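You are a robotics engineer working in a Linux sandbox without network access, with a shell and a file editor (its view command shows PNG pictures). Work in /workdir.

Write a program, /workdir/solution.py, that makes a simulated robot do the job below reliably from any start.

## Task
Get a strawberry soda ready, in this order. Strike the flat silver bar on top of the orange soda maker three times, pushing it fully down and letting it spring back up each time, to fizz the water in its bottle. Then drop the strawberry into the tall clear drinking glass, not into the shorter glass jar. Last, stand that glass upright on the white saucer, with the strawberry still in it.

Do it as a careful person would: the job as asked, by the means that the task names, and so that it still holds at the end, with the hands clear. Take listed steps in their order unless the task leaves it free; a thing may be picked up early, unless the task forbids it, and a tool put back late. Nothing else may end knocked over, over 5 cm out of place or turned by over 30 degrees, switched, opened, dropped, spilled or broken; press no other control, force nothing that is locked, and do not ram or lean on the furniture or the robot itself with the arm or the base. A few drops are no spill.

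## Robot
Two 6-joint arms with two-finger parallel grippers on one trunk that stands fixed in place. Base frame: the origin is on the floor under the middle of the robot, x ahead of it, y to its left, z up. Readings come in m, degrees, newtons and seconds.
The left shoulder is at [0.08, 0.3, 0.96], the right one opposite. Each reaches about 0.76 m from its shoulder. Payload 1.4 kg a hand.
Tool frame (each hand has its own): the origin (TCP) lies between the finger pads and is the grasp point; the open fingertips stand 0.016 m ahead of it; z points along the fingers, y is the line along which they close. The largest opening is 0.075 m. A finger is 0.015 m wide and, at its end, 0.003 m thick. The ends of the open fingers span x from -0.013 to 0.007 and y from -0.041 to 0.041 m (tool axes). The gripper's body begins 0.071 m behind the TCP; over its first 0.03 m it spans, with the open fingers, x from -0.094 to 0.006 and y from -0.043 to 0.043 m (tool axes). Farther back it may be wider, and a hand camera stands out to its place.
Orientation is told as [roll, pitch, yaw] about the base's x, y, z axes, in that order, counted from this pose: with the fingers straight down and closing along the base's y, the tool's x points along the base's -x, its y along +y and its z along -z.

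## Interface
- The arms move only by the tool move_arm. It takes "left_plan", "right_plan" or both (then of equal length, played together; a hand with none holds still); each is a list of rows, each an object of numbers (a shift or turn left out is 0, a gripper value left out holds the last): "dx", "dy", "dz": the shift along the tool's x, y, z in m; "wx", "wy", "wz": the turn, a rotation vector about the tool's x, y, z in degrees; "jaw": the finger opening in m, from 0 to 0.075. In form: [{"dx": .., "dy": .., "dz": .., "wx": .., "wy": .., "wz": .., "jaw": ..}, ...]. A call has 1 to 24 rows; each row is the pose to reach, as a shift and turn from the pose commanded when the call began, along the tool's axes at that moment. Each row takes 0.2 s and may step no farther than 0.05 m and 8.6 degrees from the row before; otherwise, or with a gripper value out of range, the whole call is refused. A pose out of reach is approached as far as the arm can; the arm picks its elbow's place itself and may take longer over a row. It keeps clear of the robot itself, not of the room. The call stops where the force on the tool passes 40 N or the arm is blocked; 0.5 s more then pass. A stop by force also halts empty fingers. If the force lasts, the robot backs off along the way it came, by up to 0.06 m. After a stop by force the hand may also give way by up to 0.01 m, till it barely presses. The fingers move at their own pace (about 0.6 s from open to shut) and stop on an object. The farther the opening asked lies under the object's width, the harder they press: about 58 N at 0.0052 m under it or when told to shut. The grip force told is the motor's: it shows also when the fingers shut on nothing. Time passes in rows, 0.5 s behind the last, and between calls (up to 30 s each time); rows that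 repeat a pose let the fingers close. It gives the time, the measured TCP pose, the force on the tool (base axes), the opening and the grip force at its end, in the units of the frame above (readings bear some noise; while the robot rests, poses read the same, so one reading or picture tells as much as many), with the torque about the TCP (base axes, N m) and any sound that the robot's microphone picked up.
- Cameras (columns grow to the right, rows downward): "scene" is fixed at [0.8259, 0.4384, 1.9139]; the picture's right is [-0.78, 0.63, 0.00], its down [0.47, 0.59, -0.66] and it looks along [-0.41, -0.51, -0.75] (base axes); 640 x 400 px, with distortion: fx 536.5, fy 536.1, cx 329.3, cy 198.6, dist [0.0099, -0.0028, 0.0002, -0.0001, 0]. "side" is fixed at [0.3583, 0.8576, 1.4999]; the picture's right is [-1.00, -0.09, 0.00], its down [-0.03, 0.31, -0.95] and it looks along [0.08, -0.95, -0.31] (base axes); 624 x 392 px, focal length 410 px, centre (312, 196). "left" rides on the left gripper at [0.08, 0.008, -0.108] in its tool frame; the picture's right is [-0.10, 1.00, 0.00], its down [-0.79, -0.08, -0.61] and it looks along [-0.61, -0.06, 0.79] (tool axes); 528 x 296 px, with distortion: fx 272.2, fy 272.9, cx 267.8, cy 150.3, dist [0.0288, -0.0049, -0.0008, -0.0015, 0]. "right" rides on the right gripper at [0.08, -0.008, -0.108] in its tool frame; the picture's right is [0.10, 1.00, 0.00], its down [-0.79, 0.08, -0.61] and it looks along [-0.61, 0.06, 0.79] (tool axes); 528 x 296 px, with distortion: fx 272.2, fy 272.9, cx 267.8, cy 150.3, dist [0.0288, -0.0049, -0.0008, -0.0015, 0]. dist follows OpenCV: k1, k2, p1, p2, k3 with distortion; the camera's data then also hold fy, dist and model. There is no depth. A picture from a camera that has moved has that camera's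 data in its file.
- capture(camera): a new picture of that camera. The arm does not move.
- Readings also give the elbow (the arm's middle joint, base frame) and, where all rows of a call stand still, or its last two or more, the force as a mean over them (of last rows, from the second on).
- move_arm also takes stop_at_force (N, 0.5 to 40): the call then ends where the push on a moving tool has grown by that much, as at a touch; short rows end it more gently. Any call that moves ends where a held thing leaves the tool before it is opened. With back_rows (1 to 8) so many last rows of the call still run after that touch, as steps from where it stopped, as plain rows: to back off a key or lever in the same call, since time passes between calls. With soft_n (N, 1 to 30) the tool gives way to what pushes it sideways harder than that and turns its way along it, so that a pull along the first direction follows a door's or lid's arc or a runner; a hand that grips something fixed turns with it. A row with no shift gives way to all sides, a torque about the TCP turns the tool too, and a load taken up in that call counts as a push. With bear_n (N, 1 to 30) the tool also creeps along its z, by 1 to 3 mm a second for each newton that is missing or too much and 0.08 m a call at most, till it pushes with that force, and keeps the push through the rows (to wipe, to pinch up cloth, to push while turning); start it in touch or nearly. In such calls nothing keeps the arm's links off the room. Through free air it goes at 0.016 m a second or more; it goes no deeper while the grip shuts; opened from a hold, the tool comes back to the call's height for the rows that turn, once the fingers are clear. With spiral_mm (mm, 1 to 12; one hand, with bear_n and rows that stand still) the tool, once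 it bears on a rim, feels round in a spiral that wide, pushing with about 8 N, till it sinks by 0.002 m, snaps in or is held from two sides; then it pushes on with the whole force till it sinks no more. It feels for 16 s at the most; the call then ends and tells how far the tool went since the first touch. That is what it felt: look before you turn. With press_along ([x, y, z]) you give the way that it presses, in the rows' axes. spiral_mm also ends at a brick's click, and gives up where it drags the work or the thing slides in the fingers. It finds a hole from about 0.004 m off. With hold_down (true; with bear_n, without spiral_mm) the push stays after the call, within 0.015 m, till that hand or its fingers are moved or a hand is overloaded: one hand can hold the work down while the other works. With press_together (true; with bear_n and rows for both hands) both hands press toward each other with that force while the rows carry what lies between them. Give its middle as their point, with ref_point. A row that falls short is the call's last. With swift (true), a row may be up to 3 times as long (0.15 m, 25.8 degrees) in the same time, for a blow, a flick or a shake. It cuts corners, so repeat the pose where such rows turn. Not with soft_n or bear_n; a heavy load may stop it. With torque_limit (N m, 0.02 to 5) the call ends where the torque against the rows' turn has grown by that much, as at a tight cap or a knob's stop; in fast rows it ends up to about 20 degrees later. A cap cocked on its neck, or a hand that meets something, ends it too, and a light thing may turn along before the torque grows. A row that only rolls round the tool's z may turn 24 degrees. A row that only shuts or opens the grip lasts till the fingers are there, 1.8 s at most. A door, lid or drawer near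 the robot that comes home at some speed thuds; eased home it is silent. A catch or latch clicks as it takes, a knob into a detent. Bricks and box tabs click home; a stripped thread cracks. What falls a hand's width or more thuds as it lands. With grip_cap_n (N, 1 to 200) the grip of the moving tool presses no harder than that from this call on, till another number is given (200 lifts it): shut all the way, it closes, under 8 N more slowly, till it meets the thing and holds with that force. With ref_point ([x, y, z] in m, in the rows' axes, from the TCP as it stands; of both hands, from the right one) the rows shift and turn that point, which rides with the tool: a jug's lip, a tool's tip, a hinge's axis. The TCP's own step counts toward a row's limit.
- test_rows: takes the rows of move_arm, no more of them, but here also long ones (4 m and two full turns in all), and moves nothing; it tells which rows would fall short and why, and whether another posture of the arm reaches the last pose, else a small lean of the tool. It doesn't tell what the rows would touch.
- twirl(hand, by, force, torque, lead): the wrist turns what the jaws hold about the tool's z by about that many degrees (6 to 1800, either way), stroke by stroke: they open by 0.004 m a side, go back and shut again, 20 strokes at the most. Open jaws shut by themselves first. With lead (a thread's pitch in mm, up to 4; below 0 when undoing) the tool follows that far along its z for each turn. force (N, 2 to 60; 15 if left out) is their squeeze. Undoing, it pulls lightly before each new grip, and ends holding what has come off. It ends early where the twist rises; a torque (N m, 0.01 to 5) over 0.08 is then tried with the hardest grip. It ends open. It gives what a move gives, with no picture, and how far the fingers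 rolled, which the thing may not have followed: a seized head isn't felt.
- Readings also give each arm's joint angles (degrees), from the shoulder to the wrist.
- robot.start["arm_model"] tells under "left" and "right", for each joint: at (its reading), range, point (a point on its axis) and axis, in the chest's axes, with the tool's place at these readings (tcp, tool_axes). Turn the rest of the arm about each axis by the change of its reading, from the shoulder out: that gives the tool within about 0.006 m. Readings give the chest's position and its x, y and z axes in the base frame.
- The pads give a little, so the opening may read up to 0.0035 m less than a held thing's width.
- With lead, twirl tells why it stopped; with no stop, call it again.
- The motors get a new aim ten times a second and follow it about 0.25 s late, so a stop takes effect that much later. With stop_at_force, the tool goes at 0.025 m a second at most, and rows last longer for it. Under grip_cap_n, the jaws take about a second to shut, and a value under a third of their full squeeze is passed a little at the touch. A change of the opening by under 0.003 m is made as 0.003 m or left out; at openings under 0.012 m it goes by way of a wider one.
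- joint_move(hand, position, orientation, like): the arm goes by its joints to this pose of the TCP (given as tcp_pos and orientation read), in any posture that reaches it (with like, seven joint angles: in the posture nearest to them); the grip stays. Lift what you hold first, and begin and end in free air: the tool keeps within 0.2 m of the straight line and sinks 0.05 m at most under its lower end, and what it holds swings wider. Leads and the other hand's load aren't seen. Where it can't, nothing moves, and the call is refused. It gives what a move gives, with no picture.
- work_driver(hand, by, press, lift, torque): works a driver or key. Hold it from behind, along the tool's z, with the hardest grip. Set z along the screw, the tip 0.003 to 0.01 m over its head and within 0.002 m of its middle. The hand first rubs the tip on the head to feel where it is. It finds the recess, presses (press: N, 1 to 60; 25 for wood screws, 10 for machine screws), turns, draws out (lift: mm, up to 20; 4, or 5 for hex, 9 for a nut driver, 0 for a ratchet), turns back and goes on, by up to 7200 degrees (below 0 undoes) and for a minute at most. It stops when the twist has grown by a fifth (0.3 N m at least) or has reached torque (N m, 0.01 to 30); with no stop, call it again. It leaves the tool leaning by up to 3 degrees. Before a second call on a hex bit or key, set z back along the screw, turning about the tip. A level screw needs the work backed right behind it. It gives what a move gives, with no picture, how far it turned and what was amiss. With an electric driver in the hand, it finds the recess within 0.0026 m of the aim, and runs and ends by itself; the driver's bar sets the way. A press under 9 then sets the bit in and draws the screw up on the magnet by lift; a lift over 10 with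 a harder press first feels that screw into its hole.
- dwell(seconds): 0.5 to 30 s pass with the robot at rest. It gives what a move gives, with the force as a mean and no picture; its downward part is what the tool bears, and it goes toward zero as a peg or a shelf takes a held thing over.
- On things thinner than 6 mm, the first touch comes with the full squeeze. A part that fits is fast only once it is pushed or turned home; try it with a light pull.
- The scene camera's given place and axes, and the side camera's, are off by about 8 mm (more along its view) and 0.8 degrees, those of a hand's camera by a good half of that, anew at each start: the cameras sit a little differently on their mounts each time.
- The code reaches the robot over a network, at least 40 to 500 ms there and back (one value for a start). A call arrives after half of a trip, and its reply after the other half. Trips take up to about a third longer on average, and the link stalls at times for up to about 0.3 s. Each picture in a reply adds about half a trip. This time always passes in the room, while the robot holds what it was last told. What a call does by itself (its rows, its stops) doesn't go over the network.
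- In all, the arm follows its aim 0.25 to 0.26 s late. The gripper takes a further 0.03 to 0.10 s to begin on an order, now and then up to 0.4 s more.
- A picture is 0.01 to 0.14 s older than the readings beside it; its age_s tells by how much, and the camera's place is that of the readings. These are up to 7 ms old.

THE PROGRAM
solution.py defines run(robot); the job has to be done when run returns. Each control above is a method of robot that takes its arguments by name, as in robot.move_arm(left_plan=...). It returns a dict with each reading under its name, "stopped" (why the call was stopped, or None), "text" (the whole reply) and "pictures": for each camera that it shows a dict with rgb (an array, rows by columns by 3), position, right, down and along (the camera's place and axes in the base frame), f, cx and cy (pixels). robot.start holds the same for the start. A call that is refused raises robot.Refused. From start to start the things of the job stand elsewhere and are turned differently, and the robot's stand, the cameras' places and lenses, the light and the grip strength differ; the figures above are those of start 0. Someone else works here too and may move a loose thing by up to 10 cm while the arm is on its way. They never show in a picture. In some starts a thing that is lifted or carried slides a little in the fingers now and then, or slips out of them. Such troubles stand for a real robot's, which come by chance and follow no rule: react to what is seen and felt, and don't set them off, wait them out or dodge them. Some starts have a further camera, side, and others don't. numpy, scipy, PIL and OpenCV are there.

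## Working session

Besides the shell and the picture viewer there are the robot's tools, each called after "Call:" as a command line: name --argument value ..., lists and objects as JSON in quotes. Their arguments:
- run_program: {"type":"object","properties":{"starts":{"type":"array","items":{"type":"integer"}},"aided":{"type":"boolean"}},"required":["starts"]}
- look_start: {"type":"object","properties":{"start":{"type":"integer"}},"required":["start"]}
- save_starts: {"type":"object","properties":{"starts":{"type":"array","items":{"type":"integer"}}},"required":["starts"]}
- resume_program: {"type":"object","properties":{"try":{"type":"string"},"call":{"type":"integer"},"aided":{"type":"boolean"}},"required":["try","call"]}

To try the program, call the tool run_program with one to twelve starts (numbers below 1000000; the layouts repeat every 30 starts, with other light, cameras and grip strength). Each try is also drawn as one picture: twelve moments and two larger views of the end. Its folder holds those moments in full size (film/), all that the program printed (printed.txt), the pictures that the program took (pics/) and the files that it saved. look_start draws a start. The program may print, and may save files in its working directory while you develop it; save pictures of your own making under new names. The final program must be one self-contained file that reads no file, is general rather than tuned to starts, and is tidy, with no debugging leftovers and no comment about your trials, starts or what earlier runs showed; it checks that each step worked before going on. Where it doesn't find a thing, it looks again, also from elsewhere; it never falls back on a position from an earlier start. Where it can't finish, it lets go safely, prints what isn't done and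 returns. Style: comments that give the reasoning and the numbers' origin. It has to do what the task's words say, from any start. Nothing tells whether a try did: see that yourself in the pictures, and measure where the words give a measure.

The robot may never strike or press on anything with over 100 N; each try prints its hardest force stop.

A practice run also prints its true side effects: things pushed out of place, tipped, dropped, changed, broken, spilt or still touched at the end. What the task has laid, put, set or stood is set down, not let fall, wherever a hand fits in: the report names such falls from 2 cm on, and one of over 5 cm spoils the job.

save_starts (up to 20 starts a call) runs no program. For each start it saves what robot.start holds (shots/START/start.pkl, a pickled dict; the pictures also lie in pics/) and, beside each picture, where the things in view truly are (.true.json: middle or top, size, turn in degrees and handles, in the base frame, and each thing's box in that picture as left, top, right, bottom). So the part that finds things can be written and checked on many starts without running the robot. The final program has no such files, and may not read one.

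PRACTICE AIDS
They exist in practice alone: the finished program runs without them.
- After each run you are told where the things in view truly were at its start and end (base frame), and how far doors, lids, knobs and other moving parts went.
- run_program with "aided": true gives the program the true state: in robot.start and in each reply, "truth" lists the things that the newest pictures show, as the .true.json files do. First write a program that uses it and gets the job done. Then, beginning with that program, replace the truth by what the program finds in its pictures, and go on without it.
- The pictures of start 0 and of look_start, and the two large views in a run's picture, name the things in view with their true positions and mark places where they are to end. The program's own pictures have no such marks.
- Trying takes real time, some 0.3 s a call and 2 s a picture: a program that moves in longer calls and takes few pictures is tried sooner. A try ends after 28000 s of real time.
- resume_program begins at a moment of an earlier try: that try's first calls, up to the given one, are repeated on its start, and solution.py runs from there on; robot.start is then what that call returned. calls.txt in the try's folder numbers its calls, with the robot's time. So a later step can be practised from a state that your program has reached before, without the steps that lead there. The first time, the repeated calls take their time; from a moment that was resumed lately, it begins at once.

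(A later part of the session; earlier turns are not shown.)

```bash
cd /workdir && mkdir -p dev && cat > dev/common.py <<'EOF'
import pickle, json, numpy as np, os, glob
def load(n):
    s=pickle.load(open(f'/workdir/shots/{n}/start.pkl','rb'))
    t={}
    for f in glob.glob(f'/workdir/shots/{n}/pics/*.true.json'):
        for th in json.load(open(f))['things']:
            t.setdefault(th['name'],th)
    ts={th['name']:th for th in json.load(open(f'/workdir/shots/{n}/pics/000_scene.true.json'))['things']}
    t.update(ts)
    return s,t
EOF
cd dev && python3 -c "
from common import *
for n in range(40):
    s,t=load(n)
    print('==',n,list(s['pictures']), 'scene',s['pictures']['scene']['position'],s['pictures']['scene']['along'],s['pictures']['scene']['f'], s['left_tcp_pos'])
    for k in t:
        if 'drawer' in k: continue
        if k in('soda maker lever','strawberry','water glass','saucer','soda maker bottle') or 'jar' in k: print('   ',k,t[k]['centre'],t[k].get('size'),t[k].get('yaw'),t[k].get('handles',''),t[k].get('pivot',''), t[k].get('axis',''))
    print('    others',[k for k in t if k not in('soda maker lever','strawberry','water glass','saucer','soda maker bottle')])
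" | head -330
```

```text
== 0 ['scene', 'right', 'left', 'side'] scene [0.8259 0.4384 1.9139] [-0.413  -0.5121 -0.7531] 536.5 [0.3057, 0.2978, 0.8849]
    soda maker lever [0.716, -0.08, 1.245] None None [[0.64, -0.08, 1.252]] [0.78, -0.08, 1.235] [0.0, -1.0, 0.0]
    strawberry [0.419, -0.131, 0.905] [0.027, 0.027, 0.031] -74.0   
    water glass [0.503, -0.128, 0.945] [0.072, 0.072, 0.11] 41.0   
    saucer [0.481, 0.111, 0.902] [0.14, 0.14, 0.023] -14.0   
    soda maker bottle [0.68, -0.08, 1.012] [0.08, 0.08, 0.205] -90.0   
    others ['scrub brush', 'spoon drawer', 'utensil drawer', 'ice bin', 'filtered water jug', 'gravity water filter']
== 1 ['scene', 'right', 'left', 'side'] scene [0.0948 0.6021 1.9864] [ 0.3671 -0.4565 -0.8105] 411.6 [0.3077, 0.2979, 0.8854]
    soda maker lever [0.766, 0.22, 1.245] None None [[0.69, 0.22, 1.252]] [0.83, 0.22, 1.235] [0.0, -1.0, 0.0]
    strawberry [0.416, 0.127, 0.905] [0.027, 0.027, 0.031] -113.0   
    water glass [0.499, 0.105, 0.945] [0.072, 0.072, 0.11] -49.0   
    saucer [0.506, 0.436, 0.902] [0.14, 0.14, 0.023] 94.0   
    soda maker bottle [0.73, 0.22, 1.012] [0.08, 0.08, 0.205] -90.0   
    others ['berry bowl', 'utensil drawer', 'spoon drawer', 'scrub brush', 'ice maker water jug', 'ice bin']
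== 2 ['scene', 'right', 'left', 'side'] scene [0.2504 0.7589 1.6617] [ 0.1956 -0.8617 -0.4682] 415.2 [0.3037, 0.2982, 0.8905]
    soda maker lever [0.716, -0.08, 1.245] None None [[0.64, -0.08, 1.252]] [0.78, -0.08, 1.235] [0.0, -1.0, 0.0]
    strawberry [0.431, -0.032, 0.905] [0.027, 0.027, 0.031] -94.0   
    water glass [0.508, -0.28, 0.945] [0.072, 0.072, 0.11] -27.0   
    saucer [0.493, 0.149, 0.902] [0.14, 0.14, 0.023] 38.0   
    yogurt jar [0.53, 0.48, 0.933] [0.072, 0.072, 0.085] -90.0   
    soda maker bottle [0.68, -0.08, 1.012] [0.08, 0.08, 0.205] -90.0   
    others ['scrub brush', 'yogurt jar', 'spoon drawer', 'utensil drawer', 'yogurt starter cup', 'ice bin', 'filtered water jug', 'gravity water filter']
== 3 ['scene', 'right', 'left', 'side'] scene [0.6722 0.6852 1.9026] [-0.1686 -0.5945 -0.7862] 454.0 [0.307, 0.2978, 0.8855]
    soda maker lever [0.766, 0.17, 1.245] None None [[0.69, 0.17, 1.252]] [0.83, 0.17, 1.235] [0.0, -1.0, 0.0]
    strawberry [0.434, 0.155, 0.905] [0.027, 0.027, 0.031] -83.0   
    water glass [0.574, 0.131, 0.945] [0.072, 0.072, 0.11] -166.0   
    saucer [0.525, 0.315, 0.902] [0.14, 0.14, 0.023] 166.0   
    others ['berry bowl', 'utensil drawer', 'spoon drawer', 'scrub brush', 'ice maker water jug', 'ice bin']
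== 4 ['scene', 'right', 'left', 'side'] scene [ 0.4982 -0.7138  1.7848] [-0.046   0.8396 -0.5413] 495.8 [0.3066, 0.2985, 0.8851]
    soda maker lever [0.766, 0.17, 1.245] None None [[0.69, 0.17, 1.252]] [0.83, 0.17, 1.235] [0.0, -1.0, 0.0]
    strawberry [0.456, 0.109, 0.905] [0.027, 0.027, 0.031] -35.0   
    water glass [0.45, -0.013, 0.945] [0.072, 0.072, 0.11] 76.0   
    saucer [0.576, 0.384, 0.902] [0.14, 0.14, 0.023] 72.0   
    others ['berry bowl', 'utensil drawer', 'spoon drawer', 'scrub brush', 'ice maker water jug', 'ice bin']
== 5 ['scene', 'right', 'left', 'side'] scene [0.5758 0.5658 1.9264] [-0.1487 -0.6386 -0.7551] 502.2 [0.3059, 0.2979, 0.8841]
    soda maker lever [0.716, -0.08, 1.245] None None [[0.64, -0.08, 1.252]] [0.78, -0.08, 1.235] [0.0, -1.0, 0.0]
    strawberry [0.474, -0.112, 0.905] [0.027, 0.027, 0.031] -156.0   
    water glass [0.518, -0.277, 0.945] [0.072, 0.072, 0.11] -94.0   
    saucer [0.462, 0.141, 0.902] [0.14, 0.14, 0.023] 164.0   
    soda maker bottle [0.68, -0.08, 1.012] [0.08, 0.08, 0.205] -90.0   
    others ['scrub brush', 'spoon drawer', 'utensil drawer', 'yogurt starter cup', 'ice bin', 'filtered water jug', 'water filter tap', 'gravity water filter']
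== 6 ['scene', 'right', 'left', 'side'] scene [0.4372 0.8472 1.86  ] [ 0.0697 -0.6708 -0.7384] 391.5 [0.3023, 0.2977, 0.8925]
    soda maker lever [0.766, 0.22, 1.245] None None [[0.69, 0.22, 1.252]] [0.83, 0.22, 1.235] [0.0, -1.0, 0.0]
    strawberry [0.459, 0.263, 0.905] [0.027, 0.027, 0.031] 101.0   
    water glass [0.55, 0.098, 0.945] [0.072, 0.072, 0.11] -168.0   
    saucer [0.492, 0.396, 0.902] [0.14, 0.14, 0.023] -27.0   
    soda maker bottle [0.73, 0.22, 1.012] [0.08, 0.08, 0.205] -90.0   
    others ['berry bowl', 'spoon drawer', 'utensil drawer', 'scrub brush', 'ice maker water jug', 'ice bin']
== 7 ['scene', 'right', 'left', 'side'] scene [0.4087 0.823  1.873 ] [ 0.1311 -0.6593 -0.7404] 373.2 [0.3064, 0.2982, 0.8846]
    soda maker lever [0.766, 0.17, 1.245] None None [[0.69, 0.17, 1.252]] [0.83, 0.17, 1.235] [0.0, -1.0, 0.0]
    strawberry [0.572, 0.279, 0.905] [0.027, 0.027, 0.031] 113.0   
    water glass [0.566, 0.147, 0.945] [0.072, 0.072, 0.11] -78.0   
    saucer [0.476, 0.397, 0.902] [0.14, 0.14, 0.023] 8.0   
    others ['berry bowl', 'utensil drawer', 'spoon drawer', 'scrub brush', 'ice maker water jug', 'ice bin']
== 8 ['scene', 'right', 'left', 'side'] scene [ 0.5253 -0.686   1.8297] [-0.048   0.7953 -0.6043] 463.9 [0.3065, 0.2998, 0.8847]
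    soda maker lever [0.766, 0.17, 1.245] None None [[0.69, 0.17, 1.252]] [0.83, 0.17, 1.235] [0.0, -1.0, 0.0]
    strawberry [0.449, 0.058, 0.905] [0.027, 0.027, 0.031] 106.0   
    water glass [0.548, -0.074, 0.945] [0.072, 0.072, 0.11] -32.0   
    saucer [0.564, 0.209, 0.902] [0.14, 0.14, 0.023] 97.0   
    others ['berry bowl', 'utensil drawer', 'spoon drawer', 'scrub brush', 'ice maker water jug', 'ice bin']
== 9 ['scene', 'right', 'left', 'side'] scene [ 0.6123 -0.6902  1.7993] [-0.1614  0.7856 -0.5972] 457.2 [0.307, 0.2976, 0.8852]
    soda maker lever [0.716, 0.12, 1.245] None None [[0.64, 0.12, 1.252]] [0.78, 0.12, 1.235] [0.0, -1.0, 0.0]
    strawberry [0.484, 0.164, 0.905] [0.027, 0.027, 0.031] 5.0   
    water glass [0.524, -0.109, 0.945] [0.072, 0.072, 0.11] 176.0   
    saucer [0.502, 0.32, 0.902] [0.14, 0.14, 0.023] 176.0   
    soda maker bottle [0.68, 0.12, 1.012] [0.08, 0.08, 0.205] -90.0   
    yogurt jar [0.53, 0.68, 0.933] [0.072, 0.072, 0.085] -90.0   
    others ['utensil drawer', 'spoon drawer', 'scrub brush', 'ice bin', 'ice maker water jug', 'ice maker button', 'filtered water jug', 'wrap drawer', 'gravity water filter', 'yogurt jar']
== 10 ['scene', 'right', 'left', 'side'] scene [0.6638 0.7094 1.8782] [-0.2099 -0.5962 -0.7749] 445.7 [0.3069, 0.2986, 0.8859]
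    soda maker lever [0.716, 0.22, 1.245] None None [[0.64, 0.22, 1.252]] [0.78, 0.22, 1.235] [0.0, -1.0, 0.0]
    strawberry [0.371, 0.15, 0.905] [0.027, 0.027, 0.031] 76.0   
    water glass [0.522, 0.05, 0.945] [0.072, 0.072, 0.11] -39.0   
    saucer [0.491, 0.352, 0.902] [0.14, 0.14, 0.023] -166.0   
    soda maker bottle [0.68, 0.22, 1.012] [0.08, 0.08, 0.205] -90.0   
    others ['berry bowl', 'utensil drawer', 'spoon drawer', 'ice maker water jug', 'scrub brush', 'ice bin', 'ice maker button', 'water filter tap']
== 11 ['scene', 'right', 'left', 'side'] scene [ 0.5256 -0.5739  1.9181] [-0.0742  0.638  -0.7665] 503.9 [0.3066, 0.2977, 0.885]
    soda maker lever [0.716, 0.02, 1.245] None None [[0.64, 0.02, 1.252]] [0.78, 0.02, 1.235] [0.0, -1.0, 0.0]
    strawberry [0.471, 0.039, 0.905] [0.027, 0.027, 0.031] 8.0   
    water glass [0.495, -0.141, 0.945] [0.072, 0.072, 0.11] 120.0   
    saucer [0.424, 0.22, 0.902] [0.14, 0.14, 0.023] 73.0   
    yogurt jar [0.53, 0.58, 0.933] [0.072, 0.072, 0.085] -90.0   
    others ['scrub brush', 'spoon drawer', 'utensil drawer', 'yogurt jar', 'ice bin', 'yogurt maker button', 'water filter tap', 'filtered water jug', 'gravity water filter', 'wrap drawer', 'ice maker button']
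== 12 ['scene', 'right', 'left', 'side'] scene [0.1841 0.8876 1.6855] [ 0.3067 -0.7714 -0.5575] 339.0 [0.3067, 0.298, 0.885]
    soda maker lever [0.766, 0.17, 1.245] None None [[0.69, 0.17, 1.252]] [0.83, 0.17, 1.235] [0.0, -1.0, 0.0]
    strawberry [0.568, 0.193, 0.905] [0.027, 0.027, 0.031] -172.0   
    water glass [0.502, 0.014, 0.945] [0.072, 0.072, 0.11] -88.0   
    saucer [0.479, 0.376, 0.902] [0.14, 0.14, 0.023] 109.0   
    others ['berry bowl', 'utensil drawer', 'spoon drawer', 'scrub brush', 'ice maker water jug', 'ice bin']
== 13 ['scene', 'right', 'left', 'side'] scene [-0.1837 -0.8298  2.1145] [ 0.375   0.5923 -0.7132] 483.1 [0.3062, 0.2975, 1.0331]
    soda maker lever [0.666, -0.03, 1.245] None None [[0.59, -0.03, 1.252]] [0.73, -0.03, 1.235] [0.0, -1.0, 0.0]
    strawberry [0.322, 0.092, 0.905] [0.027, 0.027, 0.031] 113.0   
    water glass [0.441, -0.123, 0.945] [0.072, 0.072, 0.11] -104.0   
    saucer [0.398, 0.234, 0.902] [0.14, 0.14, 0.023] 93.0   
    yogurt jar [0.48, 0.53, 0.933] [0.072, 0.072, 0.085] -90.0   
    others ['scrub brush', 'yogurt jar', 'water filter tap', 'yogurt maker button', 'utensil drawer', 'ice maker button', 'berry bowl', 'filtered water jug', 'gravity water filter', 'ice maker water jug', 'water filter crock', 'spoon drawer']
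== 14 ['scene', 'right', 'left', 'side'] scene [ 0.4299 -0.7953  1.823 ] [-0.051   0.7936 -0.6063] 505.2 [0.3065, 0.2995, 1.0331]
    soda maker lever [0.666, -0.03, 1.245] None None [[0.59, -0.03, 1.252]] [0.73, -0.03, 1.235] [0.0, -1.0, 0.0]
    strawberry [0.466, -0.025, 0.905] [0.027, 0.027, 0.031] -170.0   
    water glass [0.379, -0.165, 0.945] [0.072, 0.072, 0.11] 150.0   
    saucer [0.374, 0.179, 0.902] [0.14, 0.14, 0.023] 120.0   
    yogurt jar [0.48, 0.53, 0.933] [0.072, 0.072, 0.085] -90.0   
    others ['scrub brush', 'yogurt jar', 'yogurt maker button', 'utensil drawer', 'ice maker button', 'berry bowl', 'filtered water jug', 'gravity water filter', 'ice maker water jug', 'water filter crock', 'spoon drawer', 'ice bin']
== 15 ['scene', 'right', 'left', 'side'] scene [ 0.9    -0.3173  1.9097] [-0.5118  0.3891 -0.7659] 540.9 [0.3059, 0.2981, 0.8853]
    soda maker lever [0.716, 0.02, 1.245] None None [[0.64, 0.02, 1.252]] [0.78, 0.02, 1.235] [0.0, -1.0, 0.0]
    strawberry [0.367, 0.075, 0.905] [0.027, 0.027, 0.031] -79.0   
    water glass [0.509, -0.048, 0.945] [0.072, 0.072, 0.11] 10.0   
    saucer [0.431, 0.209, 0.902] [0.14, 0.14, 0.023] 35.0   
    yogurt jar [0.53, 0.58, 0.933] [0.072, 0.072, 0.085] -90.0   
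    others ['scrub brush', 'spoon drawer', 'utensil drawer', 'yogurt jar', 'water filter tap', 'filtered water jug', 'gravity water filter', 'wrap drawer', 'ice maker button']
== 16 ['scene', 'right', 'left', 'side'] scene [0.1804 0.6495 1.7929] [ 0.2387 -0.7055 -0.6673] 327.2 [0.3073, 0.298, 0.8845]
    soda maker lever [0.716, -0.08, 1.245] None None [[0.64, -0.08, 1.252]] [0.78, -0.08, 1.235] [0.0, -1.0, 0.0]
    strawberry [0.506, -0.059, 0.905] [0.027, 0.027, 0.031] 144.0   
    water glass [0.44, -0.204, 0.945] [0.072, 0.072, 0.11] 105.0   
    saucer [0.434, 0.082, 0.902] [0.14, 0.14, 0.023] 167.0   
    yogurt jar [0.53, 0.48, 0.933] [0.072, 0.072, 0.085] -90.0   
    soda maker bottle [0.68, -0.08, 1.012] [0.08, 0.08, 0.205] -90.0   
    others ['scrub brush', 'yogurt jar', 'spoon drawer', 'utensil drawer', 'yogurt maker button', 'yogurt starter cup', 'ice bin', 'filtered water jug', 'gravity water filter', 'yogurt maker']
== 17 ['scene', 'right', 'left', 'side'] scene [ 0.7934 -0.3964  1.9932] [-0.3621  0.5793 -0.7303] 540.9 [0.3071, 0.3, 0.8847]
    soda maker lever [0.716, 0.22, 1.245] None None [[0.64, 0.22, 1.252]] [0.78, 0.22, 1.235] [0.0, -1.0, 0.0]
    strawberry [0.405, 0.244, 0.905] [0.027, 0.027, 0.031] -151.0   
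    water glass [0.402, 0.169, 0.945] [0.072, 0.072, 0.11] 9.0   
    saucer [0.508, 0.431, 0.902] [0.14, 0.14, 0.023] -36.0   
    soda maker bottle [0.68, 0.22, 1.012] [0.08, 0.08, 0.205] -90.0   
    others ['berry bowl', 'utensil drawer', 'spoon drawer', 'scrub brush', 'ice maker water jug', 'ice bin']
== 18 ['scene', 'right', 'left', 'side'] scene [0.0458 1.4248 2.248 ] [ 0.2558 -0.7207 -0.6443] 540.9 [0.3044, 0.298, 0.8921]
    soda maker lever [0.766, 0.22, 1.245] None None [[0.69, 0.22, 1.252]] [0.83, 0.22, 1.235] [0.0, -1.0, 0.0]
    strawberry [0.542, 0.177, 0.905] [0.027, 0.027, 0.031] -80.0   
    water glass [0.5, 0.055, 0.945] [0.072, 0.072, 0.11] -92.0   
    saucer [0.521, 0.391, 0.902] [0.14, 0.14, 0.023] 129.0   
    soda maker bottle [0.73, 0.22, 1.012] [0.08, 0.08, 0.205] -90.0   
    others ['berry bowl', 'utensil drawer', 'spoon drawer', 'scrub brush', 'ice maker water jug', 'ice bin']
== 19 ['scene', 'right', 'left', 'side'] scene [ 0.2254 -0.4786  1.956 ] [ 0.203   0.5156 -0.8324] 369.6 [0.3064, 0.2989, 0.8849]
    soda maker lever [0.716, 0.02, 1.245] None None [[0.64, 0.02, 1.252]] [0.78, 0.02, 1.235] [0.0, -1.0, 0.0]
    strawberry [0.451, -0.078, 0.905] [0.027, 0.027, 0.031] -75.0   
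    water glass [0.393, -0.178, 0.945] [0.072, 0.072, 0.11] 9.0   
    saucer [0.434, 0.175, 0.902] [0.14, 0.14, 0.023] 28.0   
    yogurt jar [0.53, 0.58, 0.933] [0.072, 0.072, 0.085] -90.0   
    others ['scrub brush', 'spoon drawer', 'utensil drawer', 'yogurt jar', 'ice bin', 'ice maker water jug', 'yogurt maker button', 'filtered water jug', 'gravity water filter', 'berry bowl', 'wrap drawer', 'ice maker button']
== 20 ['scene', 'right', 'left', 'side'] scene [ 0.6163 -0.6682  1.9123] [-0.2136  0.6703 -0.7107] 540.9 [0.306, 0.2993, 1.0332]
    soda maker lever [0.666, -0.03, 1.245] None None [[0.59, -0.03, 1.252]] [0.73, -0.03, 1.235] [0.0, -1.0, 0.0]
    strawberry [0.437, -0.009, 0.905] [0.027, 0.027, 0.031] 101.0   
    water glass [0.431, -0.117, 0.945] [0.072, 0.072, 0.11] 21.0   
    saucer [0.397, 0.204, 0.902] [0.14, 0.14, 0.023] 101.0   
    yogurt jar [0.48, 0.53, 0.933] [0.072, 0.072, 0.085] -90.0   
    others ['scrub brush', 'yogurt jar', 'yogurt maker button', 'utensil drawer', 'berry bowl', 'filtered water jug', 'ice maker water jug', 'gravity water filter', 'water filter crock', 'spoon drawer', 'ice bin', 'yogurt starter cup']
== 21 ['scene', 'right', 'left', 'side'] scene [0.2531 1.2407 1.851 ] [ 0.1943 -0.8214 -0.5363] 496.3 [0.3071, 0.2984, 0.8855]
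    soda maker lever [0.766, 0.17, 1.245] None None [[0.69, 0.17, 1.252]] [0.83, 0.17, 1.235] [0.0, -1.0, 0.0]
    strawberry [0.499, 0.22, 0.905] [0.027, 0.027, 0.031] 73.0   
    water glass [0.545, 0.001, 0.945] [0.072, 0.072, 0.11] -116.0   
    saucer [0.508, 0.378, 0.902] [0.14, 0.14, 0.023] -122.0   
    others ['berry bowl', 'utensil drawer', 'spoon drawer', 'scrub brush', 'ice maker water jug', 'ice bin']
== 22 ['scene', 'right', 'left', 'side'] scene [ 0.885  -0.2532  1.9542] [-0.522   0.2752 -0.8073] 540.9 [0.3073, 0.2975, 0.8853]
    soda maker lever [0.716, 0.02, 1.245] None None [[0.64, 0.02, 1.252]] [0.78, 0.02, 1.235] [0.0, -1.0, 0.0]
    strawberry [0.5, -0.026, 0.905] [0.027, 0.027, 0.031] -40.0   
    water glass [0.388, -0.132, 0.945] [0.072, 0.072, 0.11] 135.0   
    saucer [0.518, 0.106, 0.902] [0.14, 0.14, 0.023] -1.0   
    yogurt jar [0.53, 0.58, 0.933] [0.072, 0.072, 0.085] -90.0   
    others ['scrub brush', 'utensil drawer', 'spoon drawer', 'yogurt jar', 'ice bin', 'ice maker water jug', 'yogurt maker button', 'filtered water jug', 'gravity water filter', 'berry bowl', 'wrap drawer']
== 23 ['scene', 'right', 'left', 'side'] scene [0.9465 0.4396 1.8736] [-0.5666 -0.4038 -0.7182] 488.9 [0.3068, 0.2977, 0.8846]
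    soda maker lever [0.716, 0.02, 1.245] None None [[0.64, 0.02, 1.252]] [0.78, 0.02, 1.235] [0.0, -1.0, 0.0]
    strawberry [0.433, -0.004, 0.905] [0.027, 0.027, 0.031] 148.0   
    water glass [0.419, -0.114, 0.945] [0.072, 0.072, 0.11] -138.0   
    saucer [0.486, 0.28, 0.902] [0.14, 0.14, 0.023] 180.0   
    others ['scrub brush', 'spoon drawer', 'utensil drawer', 'ice bin', 'ice maker water jug', 'filtered water jug', 'gravity water filter', 'berry bowl', 'wrap drawer']
== 24 ['scene', 'right', 'left', 'side'] scene [ 0.3755 -0.5521  1.9477] [ 0.0487  0.733  -0.6785] 540.9 [0.3037, 0.2985, 0.8919]
    soda maker lever [0.716, 0.22, 1.245] None None [[0.64, 0.22, 1.252]] [0.78, 0.22, 1.235] [0.0, -1.0, 0.0]
    strawberry [0.467, 0.26, 0.905] [0.027, 0.027, 0.031] 102.0   
    water glass [0.409, 0.087, 0.945] [0.072, 0.072, 0.11] 73.0   
    saucer [0.516, 0.443, 0.902] [0.14, 0.14, 0.023] -34.0   
    soda maker bottle [0.68, 0.22, 1.012] [0.08, 0.08, 0.205] -90.0   
    others ['berry bowl', 'utensil drawer', 'spoon drawer', 'ice maker water jug', 'scrub brush', 'ice bin', 'water filter tap']
== 25 ['scene', 'right', 'left', 'side'] scene [-0.0227  0.6551  1.8124] [ 0.5221 -0.5636 -0.6401] 380.1 [0.3032, 0.2983, 0.8934]
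    soda maker lever [0.766, 0.17, 1.245] None None [[0.69, 0.17, 1.252]] [0.83, 0.17, 1.235] [0.0, -1.0, 0.0]
    strawberry [0.552, 0.246, 0.905] [0.027, 0.027, 0.031] -150.0   
    water glass [0.469, 0.112, 0.945] [0.072, 0.072, 0.11] -172.0   
    saucer [0.583, 0.383, 0.902] [0.14, 0.14, 0.023] 3.0   
    others ['berry bowl', 'spoon drawer', 'utensil drawer', 'scrub brush', 'ice maker water jug', 'ice bin']
== 26 ['scene', 'right', 'left', 'side'] scene [ 0.6298 -0.6482  1.8314] [-0.2346  0.6771 -0.6974] 434.1 [0.3031, 0.2996, 0.8858]
    soda maker lever [0.716, 0.02, 1.245] None None [[0.64, 0.02, 1.252]] [0.78, 0.02, 1.235] [0.0, -1.0, 0.0]
    strawberry [0.441, 0.008, 0.905] [0.027, 0.027, 0.031] 3.0   
    water glass [0.436, -0.24, 0.945] [0.072, 0.072, 0.11] -96.0   
    saucer [0.498, 0.148, 0.902] [0.14, 0.14, 0.023] 105.0   
    yogurt jar [0.53, 0.58, 0.933] [0.072, 0.072, 0.085] -90.0   
    others ['scrub brush', 'spoon drawer', 'utensil drawer', 'yogurt jar', 'ice bin', 'ice maker water jug', 'yogurt maker button', 'filtered water jug', 'gravity water filter', 'wrap drawer']
== 27 ['scene', 'right', 'left', 'side'] scene [ 0.1974 -0.5284  1.9333] [ 0.2664  0.5172 -0.8134] 395.3 [0.307, 0.301, 0.8854]
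    soda maker lever [0.716, -0.08, 1.245] None None [[0.64, -0.08, 1.252]] [0.78, -0.08, 1.235] [0.0, -1.0, 0.0]
    strawberry [0.435, -0.03, 0.905] [0.027, 0.027, 0.031] -165.0   
    water glass [0.537, -0.28, 0.945] [0.072, 0.072, 0.11] -164.0   
    saucer [0.521, 0.153, 0.902] [0.14, 0.14, 0.023] -146.0   
    yogurt jar [0.53, 0.48, 0.933] [0.072, 0.072, 0.085] -90.0   
    soda maker bottle [0.68, -0.08, 1.012] [0.08, 0.08, 0.205] -90.0   
    others ['scrub brush', 'yogurt jar', 'spoon drawer', 'utensil drawer', 'yogurt maker button', 'yogurt starter cup', 'ice bin', 'filtered water jug', 'gravity water filter', 'yogurt maker']
== 28 ['scene', 'right', 'left', 'side'] scene [0.1751 0.614  1.8372] [ 0.2167 -0.6727 -0.7075] 331.8 [0.3065, 0.301, 0.8843]
    soda maker lever [0.716, -0.08, 1.245] None None [[0.64, -0.08, 1.252]] [0.78, -0.08, 1.235] [0.0, -1.0, 0.0]
    strawberry [0.541, -0.027, 0.905] [0.027, 0.027, 0.031] 72.0   
    water glass [0.388, -0.206, 0.945] [0.072, 0.072, 0.11] 15.0   
    saucer [0.522, 0.126, 0.902] [0.14, 0.14, 0.023] 10.0   
    yogurt jar [0.53, 0.48, 0.933] [0.072, 0.072, 0.085] -90.0   
    others ['scrub brush', 'yogurt jar', 'spoon drawer', 'utensil drawer', 'yogurt maker button', 'ice bin', 'yogurt starter cup', 'ice maker water jug', 'filtered water jug', 'water filter tap', 'gravity water filter', 'yogurt maker']
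== 29 ['scene', 'right', 'left', 'side'] scene [0.1682 0.6429 1.9688] [ 0.3087 -0.4852 -0.8181] 402.0 [0.3067, 0.2991, 0.8849]
    soda maker lever [0.766, 0.22, 1.245] None None [[0.69, 0.22, 1.252]] [0.83, 0.22, 1.235] [0.0, -1.0, 0.0]
    strawberry [0.544, 0.153, 0.905] [0.027, 0.027, 0.031] -20.0   
    water glass [0.539, -0.035, 0.945] [0.072, 0.072, 0.11] -50.0   
    saucer [0.482, 0.391, 0.902] [0.14, 0.14, 0.023] -158.0   
    soda maker bottle [0.73, 0.22, 1.012] [0.08, 0.08, 0.205] -90.0   
    others ['berry bowl', 'utensil drawer', 'spoon drawer', 'scrub brush', 'ice maker water jug', 'ice bin']
== 30 ['scene', 'right', 'left', 'side'] scene [0.944  0.3415 1.893 ] [-0.5512 -0.4072 -0.7283] 532.9 [0.3056, 0.2978, 0.8848]
    soda maker lever [0.716, -0.08, 1.245] None None [[0.64, -0.08, 1.252]] [0.78, -0.08, 1.235] [0.0, -1.0, 0.0]
    strawberry [0.419, -0.131, 0.905] [0.027, 0.027, 0.031] -74.0   
    water glass [0.503, -0.128, 0.945] [0.072, 0.072, 0.11] 41.0   
    saucer [0.481, 0.111, 0.902] [0.14, 0.14, 0.023] -14.0   
    yogurt jar [0.53, 0.48, 0.933] [0.072, 0.072, 0.085] -90.0   
    soda maker bottle [0.68, -0.08, 1.012] [0.08, 0.08, 0.205] -90.0   
    others ['scrub brush', 'yogurt jar', 'spoon drawer', 'utensil drawer', 'yogurt starter cup', 'ice bin', 'filtered water jug', 'water filter tap', 'gravity water filter']
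== 31 ['scene', 'right', 'left', 'side'] scene [ 0.2165 -0.6912  1.744 ] [ 0.2129  0.7597 -0.6145] 308.4 [0.3078, 0.2978, 0.8856]
    soda maker lever [0.766, 0.22, 1.245] None None [[0.69, 0.22, 1.252]] [0.83, 0.22, 1.235] [0.0, -1.0, 0.0]
    strawberry [0.416, 0.127, 0.905] [0.027, 0.027, 0.031] -113.0   
    water glass [0.499, 0.105, 0.945] [0.072, 0.072, 0.11] -49.0   
    saucer [0.506, 0.436, 0.902] [0.14, 0.14, 0.023] 94.0   
    soda maker bottle [0.73, 0.22, 1.012] [0.08, 0.08, 0.205] -90.0   
    others ['berry bowl', 'utensil drawer', 'spoon drawer', 'scrub brush', 'ice maker water jug', 'ice bin']
== 32 ['scene', 'right', 'left', 'side'] scene [ 0.4452 -0.6641  1.8642] [ 0.0217  0.665  -0.7465] 430.6 [0.3037, 0.2982, 0.8903]
    soda maker lever [0.716, -0.08, 1.245] None None [[0.64, -0.08, 1.252]] [0.78, -0.08, 1.235] [0.0, -1.0, 0.0]
    strawberry [0.431, -0.032, 0.905] [0.027, 0.027, 0.031] -94.0   
    water glass [0.508, -0.28, 0.945] [0.072, 0.072, 0.11] -27.0   
    saucer [0.493, 0.149, 0.902] [0.14, 0.14, 0.023] 38.0   
    yogurt jar [0.53, 0.48, 0.933] [0.072, 0.072, 0.085] -90.0   
    soda maker bottle [0.68, -0.08, 1.012] [0.08, 0.08, 0.205] -90.0   
    others ['scrub brush', 'yogurt jar', 'spoon drawer', 'utensil drawer', 'yogurt maker button', 'yogurt starter cup', 'ice bin', 'filtered water jug', 'gravity water filter']
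== 33 ['scene', 'right', 'left', 'side'] scene [0.0601 0.5688 1.8978] [ 0.4371 -0.5059 -0.7437] 391.9 [0.3068, 0.2977, 0.8853]
    soda maker lever [0.766, 0.17, 1.245] None None [[0.69, 0.17, 1.252]] [0.83, 0.17, 1.235] [0.0, -1.0, 0.0]
    strawberry [0.434, 0.155, 0.905] [0.027, 0.027, 0.031] -83.0   
    water glass [0.574, 0.131, 0.945] [0.072, 0.072, 0.11] -166.0   
    saucer [0.525, 0.315, 0.902] [0.14, 0.14, 0.023] 166.0   
    others ['berry bowl', 'utensil drawer', 'spoon drawer', 'scrub brush', 'ice maker water jug', 'ice bin']
== 34 ['scene', 'right', 'left', 'side'] scene [ 0.2418 -0.6693  2.2856] [ 0.1622  0.5253 -0.8353] 475.1 [0.3064, 0.2982, 0.8851]
    soda maker lever [0.766, 0.17, 1.245] None None [[0.69, 0.17, 1.252]] [0.83, 0.17, 1.235] [0.0, -1.0, 0.0]
    strawberry [0.456, 0.109, 0.905] [0.027, 0.027, 0.031] -35.0   
    water glass [0.45, -0.013, 0.945] [0.072, 0.072, 0.11] 76.0   
    saucer [0.576, 0.384, 0.902] [0.14, 0.14, 0.023] 72.0   
    others ['berry bowl', 'utensil drawer', 'spoon drawer', 'scrub brush', 'ice maker water jug', 'ice bin']
== 35 ['scene', 'right', 'left', 'side'] scene [ 0.0634 -0.5538  1.8394] [ 0.3926  0.5732 -0.7192] 353.3 [0.3059, 0.298, 0.8844]
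    soda maker lever [0.716, -0.08, 1.245] None None [[0.64, -0.08, 1.252]] [0.78, -0.08, 1.235] [0.0, -1.0, 0.0]
    strawberry [0.474, -0.112, 0.905] [0.027, 0.027, 0.031] -156.0   
    water glass [0.518, -0.277, 0.945] [0.072, 0.072, 0.11] -94.0   
    saucer [0.462, 0.141, 0.902] [0.14, 0.14, 0.023] 164.0   
    yogurt jar [0.53, 0.48, 0.933] [0.072, 0.072, 0.085] -90.0   
    soda maker bottle [0.68, -0.08, 1.012] [0.08, 0.08, 0.205] -90.0   
    others ['scrub brush', 'yogurt jar', 'spoon drawer', 'utensil drawer', 'yogurt maker button', 'yogurt starter cup', 'ice bin', 'filtered water jug', 'water filter tap', 'gravity water filter']
== 36 ['scene', 'right', 'left', 'side'] scene [0.6231 0.8761 1.814 ] [-0.1209 -0.7133 -0.6904] 404.5 [0.3022, 0.2978, 0.8925]
    soda maker lever [0.766, 0.22, 1.245] None None [[0.69, 0.22, 1.252]] [0.83, 0.22, 1.235] [0.0, -1.0, 0.0]
    strawberry [0.459, 0.263, 0.905] [0.027, 0.027, 0.031] 101.0   
    water glass [0.55, 0.098, 0.945] [0.072, 0.072, 0.11] -168.0   
    saucer [0.492, 0.396, 0.902] [0.14, 0.14, 0.023] -27.0   
    soda maker bottle [0.73, 0.22, 1.012] [0.08, 0.08, 0.205] -90.0   
    others ['berry bowl', 'spoon drawer', 'utensil drawer', 'scrub brush', 'ice maker water jug', 'ice bin']
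== 37 ['scene', 'right', 'left', 'side'] scene [0.0336 0.9557 2.1224] [ 0.3239 -0.6038 -0.7283] 516.7 [0.3064, 0.2981, 0.8845]
    soda maker lever [0.766, 0.17, 1.245] None None [[0.69, 0.17, 1.252]] [0.83, 0.17, 1.235] [0.0, -1.0, 0.0]
    strawberry [0.572, 0.279, 0.905] [0.027, 0.027, 0.031] 113.0   
    water glass [0.566, 0.147, 0.945] [0.072, 0.072, 0.11] -78.0   
    saucer [0.476, 0.397, 0.902] [0.14, 0.14, 0.023] 8.0   
    others ['berry bowl', 'utensil drawer', 'spoon drawer', 'scrub brush', 'ice maker water jug', 'ice bin']
== 38 ['scene', 'right', 'left', 'side'] scene [0.5936 0.6795 1.8307] [-0.0888 -0.6634 -0.743 ] 481.4 [0.3066, 0.2998, 0.8846]
    soda maker lever [0.766, 0.17, 1.245] None None [[0.69, 0.17, 1.252]] [0.83, 0.17, 1.235] [0.0, -1.0, 0.0]
    strawberry [0.449, 0.058, 0.905] [0.027, 0.027, 0.031] 106.0   
    water glass [0.548, -0.074, 0.945] [0.072, 0.072, 0.11] -32.0   
    saucer [0.564, 0.209, 0.902] [0.14, 0.14, 0.023] 97.0   
    others ['berry bowl', 'utensil drawer', 'spoon drawer', 'scrub brush', 'ice maker water jug', 'ice bin']
== 39 ['scene', 'right', 'left', 'side'] scene [-0.1073  0.4655  1.8401] [ 0.6007 -0.4489 -0.6615] 400.4 [0.3071, 0.2977, 0.8852]
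    soda maker lever [0.716, 0.12, 1.245] None None [[0.64, 0.12, 1.252]] [0.78, 0.12, 1.235] [0.0, -1.0, 0.0]
    strawberry [0.484, 0.164, 0.905] [0.027, 0.027, 0.031] 5.0   
    water glass [0.524, -0.109, 0.945] [0.072, 0.072, 0.11] 176.0   
    saucer [0.502, 0.32, 0.902] [0.14, 0.14, 0.023] 176.0   
    soda maker bottle [0.68, 0.12, 1.012] [0.08, 0.08, 0.205] -90.0   
    others ['utensil drawer', 'spoon drawer', 'scrub brush', 'berry bowl', 'ice bin', 'ice maker water jug', 'ice maker button', 'water filter tap', 'filtered water jug', 'wrap drawer', 'gravity water filter']
```

```bash
cd /workdir/dev && python3 -c "
from common import *
from PIL import Image, ImageDraw
for g in range(5):
    im=Image.new('RGB',(1280,1200))
    for i in range(6):
        n=g*6+i
        s,t=load(n)
        a=Image.fromarray(s['pictures']['scene']['rgb'])
        ImageDraw.Draw(a).text((5,5),str(n),fill=(255,0,0))
        im.paste(a,((i%2)*640,(i//2)*400))
    im.save(f'm{g}.png')
"
```

```text
(no output)
```

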